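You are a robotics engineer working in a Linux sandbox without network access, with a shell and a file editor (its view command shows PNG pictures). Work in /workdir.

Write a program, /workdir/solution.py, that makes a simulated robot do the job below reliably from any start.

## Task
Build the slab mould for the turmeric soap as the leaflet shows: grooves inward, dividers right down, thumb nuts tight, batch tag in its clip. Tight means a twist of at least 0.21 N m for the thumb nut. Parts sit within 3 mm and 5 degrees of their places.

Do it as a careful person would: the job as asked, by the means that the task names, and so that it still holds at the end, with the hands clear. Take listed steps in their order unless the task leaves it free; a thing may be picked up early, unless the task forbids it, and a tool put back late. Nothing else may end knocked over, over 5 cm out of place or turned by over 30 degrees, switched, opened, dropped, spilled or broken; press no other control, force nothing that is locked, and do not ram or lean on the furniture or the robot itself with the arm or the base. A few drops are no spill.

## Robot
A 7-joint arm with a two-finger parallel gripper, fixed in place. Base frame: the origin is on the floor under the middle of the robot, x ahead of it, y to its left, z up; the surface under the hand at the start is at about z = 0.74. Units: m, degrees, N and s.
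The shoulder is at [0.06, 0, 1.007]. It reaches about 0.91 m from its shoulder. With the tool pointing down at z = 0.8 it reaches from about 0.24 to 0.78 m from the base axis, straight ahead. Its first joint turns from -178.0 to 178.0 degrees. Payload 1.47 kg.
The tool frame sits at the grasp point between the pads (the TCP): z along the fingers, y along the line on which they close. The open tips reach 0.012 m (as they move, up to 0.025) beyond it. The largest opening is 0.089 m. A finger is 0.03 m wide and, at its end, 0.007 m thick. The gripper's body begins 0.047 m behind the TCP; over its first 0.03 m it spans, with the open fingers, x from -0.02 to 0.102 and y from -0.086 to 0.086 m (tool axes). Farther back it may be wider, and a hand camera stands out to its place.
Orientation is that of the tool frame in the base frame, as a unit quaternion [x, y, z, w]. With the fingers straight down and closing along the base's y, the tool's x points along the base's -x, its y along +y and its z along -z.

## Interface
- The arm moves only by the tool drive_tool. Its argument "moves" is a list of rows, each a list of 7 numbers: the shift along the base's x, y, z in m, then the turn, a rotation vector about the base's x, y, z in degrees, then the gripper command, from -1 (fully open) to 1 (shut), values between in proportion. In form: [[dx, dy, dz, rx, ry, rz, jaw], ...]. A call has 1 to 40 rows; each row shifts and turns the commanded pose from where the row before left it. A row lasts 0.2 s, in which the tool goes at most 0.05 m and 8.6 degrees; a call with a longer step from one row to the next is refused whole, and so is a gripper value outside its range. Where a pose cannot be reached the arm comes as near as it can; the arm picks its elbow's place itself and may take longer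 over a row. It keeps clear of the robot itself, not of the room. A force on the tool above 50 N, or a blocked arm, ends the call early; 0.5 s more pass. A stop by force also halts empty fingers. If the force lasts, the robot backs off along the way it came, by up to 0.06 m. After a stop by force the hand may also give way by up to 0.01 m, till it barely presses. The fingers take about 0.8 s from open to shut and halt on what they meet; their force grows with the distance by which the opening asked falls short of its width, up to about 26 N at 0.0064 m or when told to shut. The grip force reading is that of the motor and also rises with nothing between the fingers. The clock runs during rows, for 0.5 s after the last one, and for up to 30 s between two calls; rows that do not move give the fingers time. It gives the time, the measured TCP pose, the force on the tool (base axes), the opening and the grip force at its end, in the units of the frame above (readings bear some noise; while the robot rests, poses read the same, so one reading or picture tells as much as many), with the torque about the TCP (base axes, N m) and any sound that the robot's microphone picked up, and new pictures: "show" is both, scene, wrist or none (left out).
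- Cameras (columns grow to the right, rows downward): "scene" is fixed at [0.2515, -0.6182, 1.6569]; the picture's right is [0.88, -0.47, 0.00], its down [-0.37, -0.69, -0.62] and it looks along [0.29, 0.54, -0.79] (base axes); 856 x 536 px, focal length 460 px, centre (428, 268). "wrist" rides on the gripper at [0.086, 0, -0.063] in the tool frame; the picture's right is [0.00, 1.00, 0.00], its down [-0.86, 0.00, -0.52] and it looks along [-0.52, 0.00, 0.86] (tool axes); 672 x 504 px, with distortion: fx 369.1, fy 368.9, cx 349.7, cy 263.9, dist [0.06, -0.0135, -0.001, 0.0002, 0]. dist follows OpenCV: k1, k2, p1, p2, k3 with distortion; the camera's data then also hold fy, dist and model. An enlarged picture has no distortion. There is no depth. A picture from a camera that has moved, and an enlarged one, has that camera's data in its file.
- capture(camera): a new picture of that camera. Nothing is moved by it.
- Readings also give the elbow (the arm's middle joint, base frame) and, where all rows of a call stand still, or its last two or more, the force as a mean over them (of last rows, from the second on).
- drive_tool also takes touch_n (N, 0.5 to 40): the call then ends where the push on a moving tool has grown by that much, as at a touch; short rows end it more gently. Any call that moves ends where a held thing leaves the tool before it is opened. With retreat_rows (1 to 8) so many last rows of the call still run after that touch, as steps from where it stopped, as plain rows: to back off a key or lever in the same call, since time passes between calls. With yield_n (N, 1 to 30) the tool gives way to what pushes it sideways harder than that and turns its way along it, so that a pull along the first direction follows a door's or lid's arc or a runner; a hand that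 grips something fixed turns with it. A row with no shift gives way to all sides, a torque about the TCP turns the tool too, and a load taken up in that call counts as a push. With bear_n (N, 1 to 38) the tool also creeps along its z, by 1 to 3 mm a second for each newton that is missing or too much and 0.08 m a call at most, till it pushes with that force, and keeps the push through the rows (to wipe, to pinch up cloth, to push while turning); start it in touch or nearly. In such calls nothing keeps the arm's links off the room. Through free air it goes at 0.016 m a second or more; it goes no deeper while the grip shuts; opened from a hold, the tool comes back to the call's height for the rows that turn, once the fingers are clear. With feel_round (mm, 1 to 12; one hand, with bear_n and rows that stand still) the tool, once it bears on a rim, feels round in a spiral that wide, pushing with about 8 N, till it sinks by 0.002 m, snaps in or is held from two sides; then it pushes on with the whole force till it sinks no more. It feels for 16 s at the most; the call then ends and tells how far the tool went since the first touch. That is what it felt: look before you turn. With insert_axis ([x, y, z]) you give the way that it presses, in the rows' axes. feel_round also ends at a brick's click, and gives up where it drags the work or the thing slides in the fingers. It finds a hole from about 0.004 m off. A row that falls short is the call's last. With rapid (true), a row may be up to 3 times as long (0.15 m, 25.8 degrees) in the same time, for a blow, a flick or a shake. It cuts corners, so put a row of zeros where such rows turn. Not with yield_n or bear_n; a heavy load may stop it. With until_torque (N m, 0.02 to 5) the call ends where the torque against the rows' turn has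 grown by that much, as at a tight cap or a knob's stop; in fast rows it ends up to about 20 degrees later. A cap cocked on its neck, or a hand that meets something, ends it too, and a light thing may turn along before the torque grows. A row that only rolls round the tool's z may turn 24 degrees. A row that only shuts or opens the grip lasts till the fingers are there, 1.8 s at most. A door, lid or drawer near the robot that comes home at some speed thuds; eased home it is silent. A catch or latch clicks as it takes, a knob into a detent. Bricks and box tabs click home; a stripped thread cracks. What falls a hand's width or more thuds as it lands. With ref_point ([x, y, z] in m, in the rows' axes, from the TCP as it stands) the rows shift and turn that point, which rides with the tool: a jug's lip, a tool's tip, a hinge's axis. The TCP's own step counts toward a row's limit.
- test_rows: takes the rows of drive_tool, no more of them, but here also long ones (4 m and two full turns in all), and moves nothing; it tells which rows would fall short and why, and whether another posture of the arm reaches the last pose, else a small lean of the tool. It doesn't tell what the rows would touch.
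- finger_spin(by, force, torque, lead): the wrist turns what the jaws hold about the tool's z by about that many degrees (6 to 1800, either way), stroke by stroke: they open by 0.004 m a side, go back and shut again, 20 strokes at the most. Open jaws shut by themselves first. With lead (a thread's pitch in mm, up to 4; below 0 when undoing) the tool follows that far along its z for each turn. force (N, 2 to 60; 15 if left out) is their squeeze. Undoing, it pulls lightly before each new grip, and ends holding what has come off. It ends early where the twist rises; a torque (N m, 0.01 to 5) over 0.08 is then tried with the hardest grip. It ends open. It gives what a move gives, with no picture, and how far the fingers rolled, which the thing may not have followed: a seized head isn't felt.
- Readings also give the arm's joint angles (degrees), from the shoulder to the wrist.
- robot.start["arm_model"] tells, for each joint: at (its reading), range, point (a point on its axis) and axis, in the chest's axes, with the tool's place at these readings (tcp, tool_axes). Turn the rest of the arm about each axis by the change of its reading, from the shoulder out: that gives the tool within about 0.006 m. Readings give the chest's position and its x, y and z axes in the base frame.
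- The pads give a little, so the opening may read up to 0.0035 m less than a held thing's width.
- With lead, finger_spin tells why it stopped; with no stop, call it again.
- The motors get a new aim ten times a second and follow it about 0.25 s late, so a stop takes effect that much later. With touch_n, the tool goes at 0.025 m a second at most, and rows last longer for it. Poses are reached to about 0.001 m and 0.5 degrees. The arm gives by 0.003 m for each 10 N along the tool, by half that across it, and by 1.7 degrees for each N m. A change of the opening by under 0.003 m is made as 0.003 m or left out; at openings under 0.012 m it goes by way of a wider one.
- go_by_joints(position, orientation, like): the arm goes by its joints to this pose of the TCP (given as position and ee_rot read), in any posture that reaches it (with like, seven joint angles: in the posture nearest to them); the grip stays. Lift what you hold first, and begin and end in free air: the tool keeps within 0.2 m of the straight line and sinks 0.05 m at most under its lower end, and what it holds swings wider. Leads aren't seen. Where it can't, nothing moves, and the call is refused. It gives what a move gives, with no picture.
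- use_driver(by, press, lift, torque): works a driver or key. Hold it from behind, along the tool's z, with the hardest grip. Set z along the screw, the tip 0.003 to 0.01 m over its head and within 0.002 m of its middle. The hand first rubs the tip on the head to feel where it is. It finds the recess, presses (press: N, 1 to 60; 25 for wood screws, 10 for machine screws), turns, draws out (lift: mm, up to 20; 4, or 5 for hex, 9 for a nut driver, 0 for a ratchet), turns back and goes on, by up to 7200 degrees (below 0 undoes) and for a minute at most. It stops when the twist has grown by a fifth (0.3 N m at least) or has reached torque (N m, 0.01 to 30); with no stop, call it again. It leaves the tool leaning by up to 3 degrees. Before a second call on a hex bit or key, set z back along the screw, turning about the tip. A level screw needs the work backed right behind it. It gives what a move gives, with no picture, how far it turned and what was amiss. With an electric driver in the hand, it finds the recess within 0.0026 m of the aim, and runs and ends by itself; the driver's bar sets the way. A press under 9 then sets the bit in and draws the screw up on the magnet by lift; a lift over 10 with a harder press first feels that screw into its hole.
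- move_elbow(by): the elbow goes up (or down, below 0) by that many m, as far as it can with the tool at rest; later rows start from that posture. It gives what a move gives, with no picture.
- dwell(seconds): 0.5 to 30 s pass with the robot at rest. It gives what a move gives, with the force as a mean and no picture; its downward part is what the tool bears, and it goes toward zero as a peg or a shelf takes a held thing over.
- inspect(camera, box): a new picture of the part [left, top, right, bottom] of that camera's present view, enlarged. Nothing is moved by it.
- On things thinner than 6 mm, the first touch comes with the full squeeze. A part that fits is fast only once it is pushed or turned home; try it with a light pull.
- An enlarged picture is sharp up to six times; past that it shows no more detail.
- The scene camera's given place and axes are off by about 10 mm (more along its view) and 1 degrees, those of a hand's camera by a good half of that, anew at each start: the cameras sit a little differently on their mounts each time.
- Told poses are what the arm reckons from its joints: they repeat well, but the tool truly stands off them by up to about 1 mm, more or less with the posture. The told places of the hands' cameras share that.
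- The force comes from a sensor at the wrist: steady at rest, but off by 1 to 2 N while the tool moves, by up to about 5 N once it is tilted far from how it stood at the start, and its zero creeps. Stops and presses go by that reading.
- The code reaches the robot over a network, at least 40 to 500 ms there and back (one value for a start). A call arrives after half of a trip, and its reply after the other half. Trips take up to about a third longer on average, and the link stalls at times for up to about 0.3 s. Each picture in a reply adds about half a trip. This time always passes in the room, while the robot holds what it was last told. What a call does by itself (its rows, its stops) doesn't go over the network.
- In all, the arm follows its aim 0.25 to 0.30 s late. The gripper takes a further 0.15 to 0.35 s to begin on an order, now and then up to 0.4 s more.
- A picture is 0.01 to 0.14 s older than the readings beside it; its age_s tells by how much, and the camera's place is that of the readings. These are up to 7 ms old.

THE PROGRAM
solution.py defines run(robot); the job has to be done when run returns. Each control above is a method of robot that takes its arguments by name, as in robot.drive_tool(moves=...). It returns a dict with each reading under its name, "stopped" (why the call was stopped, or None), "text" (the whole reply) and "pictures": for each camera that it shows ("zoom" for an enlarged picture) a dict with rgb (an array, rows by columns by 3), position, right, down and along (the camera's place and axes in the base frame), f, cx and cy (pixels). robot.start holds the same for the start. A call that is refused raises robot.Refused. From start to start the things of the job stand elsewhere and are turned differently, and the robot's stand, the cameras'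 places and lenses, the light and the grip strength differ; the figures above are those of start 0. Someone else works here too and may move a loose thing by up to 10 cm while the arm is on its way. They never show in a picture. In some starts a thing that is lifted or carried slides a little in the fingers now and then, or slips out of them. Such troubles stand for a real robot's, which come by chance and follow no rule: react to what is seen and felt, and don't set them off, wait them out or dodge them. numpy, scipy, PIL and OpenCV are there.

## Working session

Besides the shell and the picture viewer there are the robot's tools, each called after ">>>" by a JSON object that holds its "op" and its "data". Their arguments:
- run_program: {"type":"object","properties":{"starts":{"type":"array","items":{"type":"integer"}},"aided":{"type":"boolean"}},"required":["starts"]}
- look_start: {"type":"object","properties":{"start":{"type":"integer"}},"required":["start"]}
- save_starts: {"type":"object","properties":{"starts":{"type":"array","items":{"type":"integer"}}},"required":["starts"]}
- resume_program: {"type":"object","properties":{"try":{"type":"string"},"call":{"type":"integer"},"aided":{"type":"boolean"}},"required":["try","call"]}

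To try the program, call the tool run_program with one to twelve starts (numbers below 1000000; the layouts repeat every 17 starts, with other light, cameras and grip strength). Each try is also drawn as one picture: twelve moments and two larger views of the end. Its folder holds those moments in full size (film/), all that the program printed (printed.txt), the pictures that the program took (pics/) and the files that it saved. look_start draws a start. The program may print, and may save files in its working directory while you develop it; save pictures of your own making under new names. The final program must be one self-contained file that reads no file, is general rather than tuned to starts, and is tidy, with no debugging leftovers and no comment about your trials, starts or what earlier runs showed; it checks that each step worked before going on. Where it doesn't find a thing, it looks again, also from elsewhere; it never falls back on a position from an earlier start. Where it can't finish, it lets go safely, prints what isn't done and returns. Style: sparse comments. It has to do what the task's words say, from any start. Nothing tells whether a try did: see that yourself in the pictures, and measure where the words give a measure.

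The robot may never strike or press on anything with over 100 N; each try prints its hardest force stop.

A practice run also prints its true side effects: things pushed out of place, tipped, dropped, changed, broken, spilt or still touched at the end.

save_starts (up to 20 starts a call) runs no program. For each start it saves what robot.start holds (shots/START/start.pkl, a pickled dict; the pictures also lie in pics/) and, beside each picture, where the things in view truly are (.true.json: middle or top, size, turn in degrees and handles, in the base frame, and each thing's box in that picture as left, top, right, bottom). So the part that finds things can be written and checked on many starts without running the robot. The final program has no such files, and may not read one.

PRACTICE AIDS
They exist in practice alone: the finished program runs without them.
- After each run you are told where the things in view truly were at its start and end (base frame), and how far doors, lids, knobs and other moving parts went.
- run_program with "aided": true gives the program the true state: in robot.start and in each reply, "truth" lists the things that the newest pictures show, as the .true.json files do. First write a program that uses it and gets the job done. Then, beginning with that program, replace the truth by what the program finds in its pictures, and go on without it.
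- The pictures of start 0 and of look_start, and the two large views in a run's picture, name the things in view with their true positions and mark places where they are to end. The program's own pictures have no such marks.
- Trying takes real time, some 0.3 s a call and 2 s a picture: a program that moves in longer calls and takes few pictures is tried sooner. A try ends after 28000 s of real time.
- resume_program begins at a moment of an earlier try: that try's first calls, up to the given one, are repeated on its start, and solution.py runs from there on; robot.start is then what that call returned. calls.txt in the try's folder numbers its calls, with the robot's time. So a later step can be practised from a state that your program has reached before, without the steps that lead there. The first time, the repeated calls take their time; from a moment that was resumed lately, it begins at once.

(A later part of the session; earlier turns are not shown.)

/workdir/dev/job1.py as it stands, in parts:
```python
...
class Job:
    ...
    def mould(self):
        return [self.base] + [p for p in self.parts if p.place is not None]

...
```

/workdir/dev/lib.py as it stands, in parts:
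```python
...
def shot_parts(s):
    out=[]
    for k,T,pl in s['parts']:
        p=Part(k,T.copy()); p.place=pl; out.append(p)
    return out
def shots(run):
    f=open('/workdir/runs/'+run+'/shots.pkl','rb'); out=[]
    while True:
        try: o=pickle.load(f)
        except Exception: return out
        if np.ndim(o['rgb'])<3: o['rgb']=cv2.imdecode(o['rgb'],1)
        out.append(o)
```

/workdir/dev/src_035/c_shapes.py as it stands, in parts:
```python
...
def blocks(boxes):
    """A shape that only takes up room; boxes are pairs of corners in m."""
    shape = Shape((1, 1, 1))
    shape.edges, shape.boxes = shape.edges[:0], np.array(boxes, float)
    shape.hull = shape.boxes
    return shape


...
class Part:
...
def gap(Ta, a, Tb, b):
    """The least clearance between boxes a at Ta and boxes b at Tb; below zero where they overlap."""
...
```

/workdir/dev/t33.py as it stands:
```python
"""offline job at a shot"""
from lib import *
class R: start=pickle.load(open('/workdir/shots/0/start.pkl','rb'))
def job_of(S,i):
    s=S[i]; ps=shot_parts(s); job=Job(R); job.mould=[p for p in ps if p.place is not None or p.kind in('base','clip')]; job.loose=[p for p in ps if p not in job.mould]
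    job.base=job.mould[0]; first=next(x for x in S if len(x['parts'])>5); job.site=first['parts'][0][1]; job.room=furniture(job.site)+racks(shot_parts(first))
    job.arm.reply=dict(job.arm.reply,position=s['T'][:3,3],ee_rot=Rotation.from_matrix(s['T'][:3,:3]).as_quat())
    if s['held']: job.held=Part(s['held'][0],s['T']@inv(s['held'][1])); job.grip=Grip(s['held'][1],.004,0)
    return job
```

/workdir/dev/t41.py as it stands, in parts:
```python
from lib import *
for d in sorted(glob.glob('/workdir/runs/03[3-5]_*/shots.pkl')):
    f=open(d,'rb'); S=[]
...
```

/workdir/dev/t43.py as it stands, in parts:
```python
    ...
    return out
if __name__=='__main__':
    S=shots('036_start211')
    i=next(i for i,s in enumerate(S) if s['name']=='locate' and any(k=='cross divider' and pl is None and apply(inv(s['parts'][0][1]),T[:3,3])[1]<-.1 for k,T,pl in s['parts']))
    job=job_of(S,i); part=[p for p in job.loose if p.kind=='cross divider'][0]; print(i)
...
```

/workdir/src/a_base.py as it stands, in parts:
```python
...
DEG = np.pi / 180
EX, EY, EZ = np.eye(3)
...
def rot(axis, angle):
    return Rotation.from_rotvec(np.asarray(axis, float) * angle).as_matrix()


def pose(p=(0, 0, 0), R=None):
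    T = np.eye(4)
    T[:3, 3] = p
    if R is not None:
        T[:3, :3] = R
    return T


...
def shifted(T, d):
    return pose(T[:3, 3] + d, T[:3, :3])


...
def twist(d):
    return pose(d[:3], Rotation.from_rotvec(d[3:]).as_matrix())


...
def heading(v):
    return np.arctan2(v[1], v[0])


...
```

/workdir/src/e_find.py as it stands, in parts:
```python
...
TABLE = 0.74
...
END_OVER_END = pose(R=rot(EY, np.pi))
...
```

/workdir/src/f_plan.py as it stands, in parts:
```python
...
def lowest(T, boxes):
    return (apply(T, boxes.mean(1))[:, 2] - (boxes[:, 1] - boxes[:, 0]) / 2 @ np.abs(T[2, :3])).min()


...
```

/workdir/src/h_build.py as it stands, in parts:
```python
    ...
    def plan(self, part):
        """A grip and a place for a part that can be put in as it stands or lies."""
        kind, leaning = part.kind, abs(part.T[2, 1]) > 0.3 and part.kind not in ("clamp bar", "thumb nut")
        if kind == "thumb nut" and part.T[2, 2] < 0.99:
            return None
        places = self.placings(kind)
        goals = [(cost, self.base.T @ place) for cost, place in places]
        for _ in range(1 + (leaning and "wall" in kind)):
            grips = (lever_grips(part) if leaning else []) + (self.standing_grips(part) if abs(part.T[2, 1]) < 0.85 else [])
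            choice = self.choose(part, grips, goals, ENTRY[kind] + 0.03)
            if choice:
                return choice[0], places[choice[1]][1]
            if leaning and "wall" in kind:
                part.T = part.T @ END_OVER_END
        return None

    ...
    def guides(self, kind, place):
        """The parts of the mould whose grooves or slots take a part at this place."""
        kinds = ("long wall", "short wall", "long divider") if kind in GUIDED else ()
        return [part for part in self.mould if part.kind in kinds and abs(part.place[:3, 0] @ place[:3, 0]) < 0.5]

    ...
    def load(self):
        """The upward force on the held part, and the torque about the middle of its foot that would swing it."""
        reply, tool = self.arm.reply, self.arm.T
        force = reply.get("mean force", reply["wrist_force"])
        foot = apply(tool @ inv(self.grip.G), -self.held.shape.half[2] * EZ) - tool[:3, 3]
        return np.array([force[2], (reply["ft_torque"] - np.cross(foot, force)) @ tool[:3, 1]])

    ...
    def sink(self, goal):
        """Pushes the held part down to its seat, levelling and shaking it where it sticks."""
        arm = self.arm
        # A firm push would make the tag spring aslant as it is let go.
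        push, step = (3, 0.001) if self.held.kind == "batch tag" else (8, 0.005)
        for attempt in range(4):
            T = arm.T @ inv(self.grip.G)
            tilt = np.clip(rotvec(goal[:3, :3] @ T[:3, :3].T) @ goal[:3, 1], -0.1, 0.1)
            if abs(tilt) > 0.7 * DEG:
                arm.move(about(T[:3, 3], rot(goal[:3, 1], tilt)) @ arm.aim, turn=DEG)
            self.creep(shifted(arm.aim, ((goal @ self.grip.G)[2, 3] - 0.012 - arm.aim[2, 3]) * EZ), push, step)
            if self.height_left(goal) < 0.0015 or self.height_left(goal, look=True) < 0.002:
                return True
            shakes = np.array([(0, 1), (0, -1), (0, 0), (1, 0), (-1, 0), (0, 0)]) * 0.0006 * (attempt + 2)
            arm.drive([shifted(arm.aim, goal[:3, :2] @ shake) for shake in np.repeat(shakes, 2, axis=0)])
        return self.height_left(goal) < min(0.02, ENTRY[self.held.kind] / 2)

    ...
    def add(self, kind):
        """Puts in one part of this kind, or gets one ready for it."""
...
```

```bash
cd /workdir/dev && cp -r ../src src_036 && cat > t44.py <<'E'
"""virtual recovery from made-up resting poses: RUN..."""
from t33 import *
import time
rng=np.random.default_rng(1)
def light(run):
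    f=open('/workdir/runs/'+run+'/shots.pkl','rb'); S=[]
    while True:
        try: o=pickle.load(f); o['rgb']=o['side']=None; S.append(o)
        except Exception: return S
class Done(Exception): pass
def virtual(job,part,steps=5):
    acts=[]; kind=part.kind
    def pick(p,g,lift=0.03): job.loose.remove(p); job.held=p; job.grip=g
    def examine(kind,T):
        p=Part(kind,T); p.examined=True; job.loose.append(p); job.held=None; job.mine=p
    def set_down(goal,fall=np.eye(4)): acts.append('T'); examine(kind,goal@fall)
    def put_in(place):
        acts.append('P' if job.held is job.mine else 'o')
        if job.held is job.mine: raise Done
        job.held=None; return job.base.T@place
    class A(Arm):
        T=property(lambda s:s.aim)
        def drive(s,poses,**k): s.aim=poses[-1]
    job.arm.__class__=A; job.mine=part
    def creep(T,touch=6,step=.005):
        if touch==10: acts.append('D%.0f'%(norm((T-job.arm.aim)[:2,3])*100))
        job.arm.aim=T; return touch==3
    job.pick,job.examine,job.set_down,job.put_in,job.creep=pick,examine,set_down,put_in,creep
    job.confirm=lambda p: job.mould.append(p); job.travel=job.locate=lambda *a:None
    try:
        for _ in range(steps+3): job.add(kind)
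    except Done: return ' '.join(acts)
    except Surprise: pass
    return ' '.join(acts)+' FAIL'
def rest(part,R,x,y,job,solids):
    """lowers the part, turned by R in the site's frame, onto the solids"""
    lo,hi=-.03,.2
    for z in np.arange(.14,-.025,-.002):
        T=job.site@pose([x,y,z],R)
        if lowest(T,part.shape.hull)<TABLE or any(gap(T,part.shape.hull,o.T,o.shape.hull)<0 for o in solids): break
    lo,hi=z,z+.002
    for _ in range(4):
        z=(lo+hi)/2; T=job.site@pose([x,y,z],R)
        if lowest(T,part.shape.hull)<TABLE or any(gap(T,part.shape.hull,o.T,o.shape.hull)<0 for o in solids): lo=z
        else: hi=z
    return job.site@pose([x,y,hi],R)
def settle(part,T,solids):
    """random descent of the middle without passing through anything"""
    free=lambda T: lowest(T,part.shape.hull)>=TABLE and all(gap(T,part.shape.hull,o.T,o.shape.hull)>=0 for o in solids)
    for k in range(1500):
        s=rng.choice([1,.3,.1]); d=rng.normal(size=3)*.0012*s; d[2]=-abs(d[2])
        w=rng.normal(size=3)*s*np.array([.05,.0015/part.shape.half[0],.0015/part.shape.half[0]])
        if -d[2]<.25*norm(d[:2]): continue
        N=shifted(T,d)@twist(np.r_[0,0,0,w])
        if free(N): T=N
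    return T
def trays(first):
    ps=shot_parts(first); site=ps[0].T; out=[]
    def frame(p): return pose(p.p*[1,1,0]+TABLE*EZ,rot(EZ,heading(p.T[:3,1]*np.sign(p.T[:3,1]@site[:3,0]))))
    near=lambda kind: min((p for p in ps if p.kind==kind),key=lambda p:norm(p.p-site[:3,3]))
    return [Part('tray',frame(near('cross divider')),blocks([[(-.027,-.225,0),(.24,.1,.008)]])),Part('tray',frame(near('long divider')),blocks([[(-.16,-.16,0),(.115,.16,.008)]]))]
def cases(run,kinds,n):
    S=light(run); first=next(x for x in S if len(x['parts'])>5)
    picks=[i for i,s in enumerate(S) if s['name']=='pick' and s['held'][0] in kinds]
    for i in rng.choice(picks,n):
        job=job_of(S,i); part=job.held; job.held=None; part.examined=True
        for p in job.loose: p.examined=True
        L=inv(job.site)@part.T; s=rng.uniform(.0,.8); x,y=L[:2,3]*(1-s)+rng.normal(size=2)*.012
        R=rot(EZ,rng.normal()*.15)@L[:3,:3]@rot(EX,rng.uniform(-2,2))
        solids=[o for o in job.parts+job.room+trays(first) if gap(job.site@pose([x,y,0]),np.array([[(-.13,-.17,-.1),(.13,.17,.1)]]),o.T,o.shape.hull)<0]
        solids.sort(key=lambda o:gap(job.site@pose([x,y,0],R),part.shape.hull,o.T,o.shape.hull))
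        part.T=settle(part,rest(part,R,x,y,job,solids),solids)
        if part.T[2,2]<0 and ('wall' in part.kind or 'bar' in part.kind): part.T=part.T@END_OVER_END
        yield run,i,part.kind,part.T
CACHE={}
def make(run,i,kind,T):
    if run not in CACHE: CACHE[run]=light(run)
    job=job_of(CACHE[run],i); part=job.held; job.held=None; part.T=T.copy(); job.loose.append(part)
    for p in job.loose: p.examined=True
    return job,part
if __name__=='__main__':
    if sys.argv[1]=='make':
        rng=np.random.default_rng(int(sys.argv[2]))
        C=[c for run in sys.argv[3:] for kinds,n in ((['long wall'],1),(['short wall'],2),(['long divider'],2),(['cross divider'],4),(['clamp bar'],1),(['batch tag'],1)) for c in cases(run,kinds,n)]
        pickle.dump(C,open('cases%s.pkl'%sys.argv[2],'wb'))
    else:
        C=pickle.load(open('cases%s.pkl'%sys.argv[1],'rb'))
        for k in map(int,sys.argv[2:]) if sys.argv[2:] else range(len(C)):
            job,part=make(*C[k]); L=inv(job.site)@part.T; t=time.time(); r=virtual(job,part)
            print(sys.argv[1],k,C[k][0][9:],part.kind,np.round(L[:3,3]*1e3).astype(int),np.round(L[2,:3]*100).astype(int),'%.0f'%(heading(L[:3,0])/DEG),'|',r,'%.0fs'%(time.time()-t),flush=True)
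E
export OMP_NUM_THREADS=1
(python t44.py make 1 036_start204 036_start205 036_start206 036_start207 036_start208 035_start175 036_start210 033_start177 & python t44.py make 2 036_start212 035_start179 036_start214 035_start181 035_start183 034_start184 035_start185 036_start220; wait); (timeout 420 python t44.py 1 > /tmp/v1 2>&1 & timeout 420 python t44.py 2 > /tmp/v2 2>&1; wait); wc -l /tmp/v1 /tmp/v2; grep -h "FAIL\|Error" /tmp/v1 /tmp/v2 | sort -k4
```

```text
   88 /tmp/v1
   88 /tmp/v2
  176 total
2 54 183 batch tag [ 97 -31  58] [-11 -98 -17] 127 |  FAIL 1s
2 20 179 clamp bar [-503   46   -6] [ 0 53 85] 100 | o D14 D10 D10 D10 D10 D10 D10 FAIL 10s
2 39 181 cross divider [163  24   0] [ -9 -90  43] 79 | D6 FAIL 5s
1 71 210 cross divider [171  23  -4] [  0 -81  58] 88 | o o D6 D3 D3 D3 D3 D3 FAIL 27s
2 7 212 cross divider [179  21  -7] [ -1  88 -47] 88 | o D14 D17 D14 D17 D10 D10 D10 FAIL 31s
2 50 183 cross divider [194  38 -12] [  0 -98 -22] 89 | o D3 D3 D3 D3 D3 D3 D3 FAIL 7s
1 83 177 cross divider [194  41 -12] [ -1 -97 -23] 93 | o o D3 D3 D3 D3 D3 D3 FAIL 5s
2 5 212 cross divider [197  25 -13] [ 0 97 24] 90 | o o o D6 D6 D6 D6 D6 FAIL 5s
2 38 181 cross divider [203  73  -3] [  2  85 -52] -91 | o o o D3 D3 D3 D3 D3 FAIL 10s
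2 84 220 cross divider [210  63   6] [   1 -100   -4] 79 | o o o D3 D6 D6 D6 D6 FAIL 11s
1 6 204 cross divider [230  70   5] [ -1 100  -2] -117 | D3 D3 D6 D3 FAIL 9s
2 18 179 cross divider [93 47 51] [   0 -100    0] 80 | D6 D3 D3 D3 D3 D3 D3 D3 FAIL 18s
1 15 205 long divider [-198  -20   -6] [ -1 -89  46] 95 | o D10 D17 D17 D17 D17 D17 D17 FAIL 56s
2 12 179 short wall [178  18  -2] [  0 -90  43] 90 | D3 D3 D3 D3 D3 D3 D3 D3 FAIL 55s
1 13 205 short wall [195  14  -1] [ 0 81 59] 82 | o D6 D3 D3 D3 D3 D3 D3 FAIL 52s
1 57 175 short wall [209  59  -1] [ 0 82 57] 92 |  FAIL 10s
1 2 204 short wall [447  68   9] [   0 -100    0] 82 | o T T T T T T T FAIL 34s
```

```bash
cd /workdir; ls; wc -l src/*; cat src/f_plan.py
```

```text
__pycache__
all.txt
dev
pics
runs
shots
solution.py
src
start0
    94 src/a_base.py
   156 src/b_arm.py
   185 src/c_shapes.py
   240 src/d_edges.py
   324 src/e_find.py
   182 src/f_plan.py
   216 src/g_job.py
   635 src/h_build.py
    17 src/i_run.py
  2049 total


# ---------------------------------------------------------------- places and grips

ACROSS = rot(EZ, np.pi / 2)
PLACES = {
    "long wall": [pose([0, 0.0884, 0.025], rot(EZ, np.pi)), pose([0, -0.0884, 0.025])],
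    "short wall": [pose([0.114, 0, 0.025], ACROSS), pose([-0.114, 0, 0.025], ACROSS.T)],
    "long divider": [pose([0, y * MM, 0.025]) for y in (27, -27)],
    "cross divider": [pose([x * MM, 0, 0.025], ACROSS) for x in CROSSINGS],
    "clamp bar": [pose([x * MM, 0, 0.056], ACROSS) for x in (-134, 134)],
    "thumb nut": [pose(p + 0.0705 * EZ) for p in STUDS],
    "batch tag": [pose([0, -0.11, 0.041])],
}
ENTRY = {"long wall": 0.073, "short wall": 0.05, "long divider": 0.05, "cross divider": 0.05,
         "clamp bar": 0.023, "thumb nut": 0.011, "batch tag": 0.0136}
GUIDED = ("short wall", "long divider", "cross divider")
RACK_BLOCKS = {"long wall": 0.095, "short wall": 0.055, "long divider": 0.09, "cross divider": 0.055, "batch tag": 0.0}
DEPTHS = {"clamp bar": (10,), "thumb nut": (13,), "batch tag": (28, 20)}
PITCHES = (0, 10, -10, 20, -20, 28, -28, 36, -36, 45, -45)
TRAY = TABLE + 0.008


class Grip:
    """A way to hold a part: the tool's pose G in the part's frame."""

    def __init__(self, G, width, cost, spare=0.014):
        self.G, self.width, self.cost = G, width, cost
        self.opening = width + spare
        self.path = [G]

    def turned(self, turn):
        self.G, self.path = turn @ self.G, [turn @ G for G in self.path]
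        return self


def grip_from(side, height, width, yaw, pitch, depth, offset, cost, spare=0.014):
    """Fingers down onto the face that the rotation side turns up, their lowest corner depth below it."""
    R, corner = hand(yaw * DEG, pitch * DEG), 0.015 * abs(np.sin(pitch * DEG))
    tip = np.array([offset, 0, height - depth + corner]) + R[:, 2] * [1, 1, 0] * max(0.0, depth - corner) / 2
    G = pose(R=side) @ pose(tip - R[:, 2] * tip_reach(width), R)
    return Grip(G, width, cost + 3 * abs(pitch * DEG) + 25 * abs(offset), spare)


def offsets(part):
    """Places along a part at which it can be held without tilting."""
    limit = {"thumb nut": 0, "batch tag": 0, "long wall": 0.03}.get(part.kind, 0.045)
    return sorted({s * x for x in np.arange(0, limit + 1e-6, 0.015) for s in (1, -1)})


def top_grips(part):
    """Grips from the top, by the thickness, with which a part can be put in."""
    half, nut = part.shape.half, part.kind == "thumb nut"
    ways = product(range(0, 360, 45 if nut else 180), [0] if nut else PITCHES,
                   enumerate(DEPTHS.get(part.kind, (36, 28, 18))), offsets(part), (0.014, 0.007))
    return [grip_from(np.eye(3), half[2], 2 * half[1], yaw, pitch, depth * MM, offset, 0.4 * rank + (spare < 0.01), spare)
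            for yaw, pitch, (rank, depth), offset, spare in ways]


def tipped(part, angle, side):
    """The turn that tips a part's top toward its +y, about its bottom edge on the given side."""
    return about(part.shape.half * [0, side, -1], rot(EX, -angle * DEG))


def leaning_grips(part):
    """Grips on a standing wall with the hand aslant: the wall tips toward it as the fingers shut."""
    grips = []
    for angle, yaw, pitch in product((8, -8, 15, -15), (0, 180), PITCHES):
        half = part.shape.half
        grip = grip_from(np.eye(3), half[2], 2 * half[1], yaw, pitch, 0.028, 0, 1.5 + abs(angle) / 8, 0.036)
        grip.path = [tipped(part, angle, np.sign(angle)) @ grip.G]
        grips.append(grip)
    return grips


def flat_grips(part):
    """Grips across a plate that lies on its face."""
    half, up = part.shape.half, np.sign(part.T[2, 1])
    side, middle = rot(EX, -up * np.pi / 2), 0.0
    if part.kind == "batch tag":
        side, middle = np.array([EZ, np.cross(up * EY, EZ), up * EY]).T, 0.022
    pitches, depth = (PITCHES, 2 * half[1] - 0.002) if half[1] > 0.003 else (PITCHES[:3], 2 * half[1] + 0.002)
    ways = product((0, 180), pitches, offsets(part), ((depth, 0, 0.014), (depth - 0.0015, 1, 0.006)))
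    return [grip_from(side, half[1], 0.05, yaw, pitch, deep, offset + middle, cost, spare)
            for yaw, pitch, offset, (deep, cost, spare) in ways]


def lever_grips(part):
    """Grips by the thickness on a flat plate with air under its top edge: the slanting fingers pinch it and tip it up."""
    half, up = part.shape.half, np.sign(part.T[2, 1])
    corner = half * [0, -up, 1]
    grips = []
    for angle, depth, yaw, pitch in product((20, 30, 40, 46), (0.022, 0.018, 0.014), (0, 180), (0, 15, -15)):
        sin, cos = np.sin(angle * DEG), np.cos(angle * DEG)
        raised = tipped(part, up * angle, -up)
        grip = grip_from(np.eye(3), half[2], 2 * half[1], yaw, pitch, depth, 0, angle / 20 - depth * 60 + 1)
        pinch = (grip.width + depth * sin) / cos
        grip.opening = pinch + 0.008
        back = tip_reach(grip.width) - tip_reach(pinch)
        under = corner - apply(raised, corner) + up * raised[:3, 1] * ((pinch - grip.width) / 2 - 0.001)
        grip.path = [shifted(raised @ grip.G, under) @ pose(back * EZ), raised @ grip.G]
        if (depth + grip.width * sin) / cos < 0.045:
            grips.append(grip)
    return grips


def upright_frame(part):
    """The turn after which a plate's higher long edge counts as its top."""
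    return TURNED_OVER if part.T[2, 2] < 0 else np.eye(4)


def edge_grips(part):
    """Grips on a plate's higher long edge that do for moving it about: also shallow ones, and ones on its very ends."""
    half, turn = part.shape.half, upright_frame(part)
    insets = () if part.kind in ("long wall", "batch tag") else (0.012, 0.004, -0.002)
    ends = [side * (half[0] - inset) for side in (1, -1) for inset in insets]
    ways = product((0, 180), PITCHES[:7], ((0.028, 0), (0.018, 0.5), (0.011, 1.5)), offsets(part) + ends,
                   ((0.014, 0), (0.007, 0.7), (0.003, 2)))
    grips = [grip_from(np.eye(3), half[2], 2 * half[1], yaw, pitch, depth, offset, shallow + narrow, spare)
             for yaw, pitch, (depth, shallow), offset, (spare, narrow) in ways]
    if abs(part.T[2, 1]) > 0.3:
        grips += lever_grips(Part(part.kind, part.T @ turn))
    return [grip.turned(turn) for grip in grips]


def nut_turn(part, hinge, tilt, stations):
    """Grips and goals that turn a nut about a level hinge until it has the given tilt, just above one of the stations."""
    turn, height = np.arccos(np.clip(part.T[2, 2], -1, 1)) - tilt, 0.020 if tilt else 0.0125
    later_up, grips = rot(hinge, -turn) @ EZ, []
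    for yaw, pitch in product(heading(hinge) + np.radians([90, -90]), np.radians([*PITCHES, 54, 62])):
        R = hand(yaw, pitch)
        tip = R[:, 2] * 0.007
        for up, floor in ((EZ, part.p[2] - lowest(part.T, part.shape.boxes) - 0.0005), (later_up, height)):
            tip = tip + up * max(0, 0.015 * abs(R[:, 0] @ up) - floor - tip @ up)
        cost = 5 * (pitch ** 2 + np.arccos(np.clip(-R[:, 2] @ later_up, -1, 1)) ** 2)
        grips.append(Grip(inv(part.T) @ pose(part.p + tip - R[:, 2] * tip_reach(0.028), R), 0.028, cost))
    turned = pose(height * EZ, rot(EZ, np.pi / 2 - heading(hinge)) @ rot(hinge, turn) @ part.T[:3, :3])
    return grips, [(cost, T @ turned) for cost, T in stations], np.eye(4)


def lowest(T, boxes):
    return (apply(T, boxes.mean(1))[:, 2] - (boxes[:, 1] - boxes[:, 0]) / 2 @ np.abs(T[2, :3])).min()


def shelves(part, mould):
    """Poses on the half-built mould, in its frame, at which a flat plate has air under its top edge."""
    kind, half = part.kind, part.shape.half
    flat = rot(EX, np.sign(part.T[2, 1]) * np.pi / 2)
    if kind == "batch tag":
        return [pose([s * 0.130, y, 0.062 + half[1]], rot(EZ, yaw) @ flat) for s in (-1, 1) for y in (0, 0.02, -0.02)
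                for yaw in (np.pi / 2, -np.pi / 2) if (rot(EZ, yaw) @ flat)[0, 2] * s > 0]
    lines = [(np.array([0, 0, 0.05]), EY)]
    if "wall" in kind:
        lines = []
        for wall in (other for other in mould if other.kind == "long wall"):
            low, middle = (-0.12, 0.105) if kind == "long wall" else (-0.052, half[0])
            side = np.array([1, np.sign(wall.place[1, 3]), 1])
            slope = unit(np.array([0, 0.0794 - low, 0.05]))
            lines.append(((low * EY + slope * middle) * side, slope * side))
    poses = []
    for (middle, slope), x, way in product(lines, np.arange(-6, 7) * 0.011, (1, -1)):
        along = slope * way
        face = np.cross(EX, slope * np.sign(slope[1]))
        poses.append(pose(middle + x * EX + face * half[1], np.array([along, np.cross(face, along), face]).T @ flat))
    return poses


def furniture(site):
    """The leaflet behind the base, and the room's wall at the bench's end."""
    return [Part("leaflet", site @ pose([0, 0.17, -0.02], rot(EX, -20 * DEG)), blocks([[(-0.25, 0, 0), (0.25, 0.1, 0.35)]])),
            Part("bench end", site, blocks([[(-1.0, -0.3, -0.02), (-0.63, 0.5, 0.8)]]))]


def racks(parts):
    """The blocks between which parts stand on the boards."""
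    found = []
    for part in parts:
        if part.kind in RACK_BLOCKS and part.T[2, 2] > 0.999 and lowest(part.T, part.shape.hull) > TABLE + 0.005:
            x, (_, y, z) = RACK_BLOCKS[part.kind], part.shape.half
            pairs = [[(s * x - 0.009, -y - 0.008, -z), (s * x + 0.009, y + 0.008, 0.016 - z)] for s in (-1, 1)]
            found.append(Part("rack", part.T, blocks(pairs)))
    return found
```

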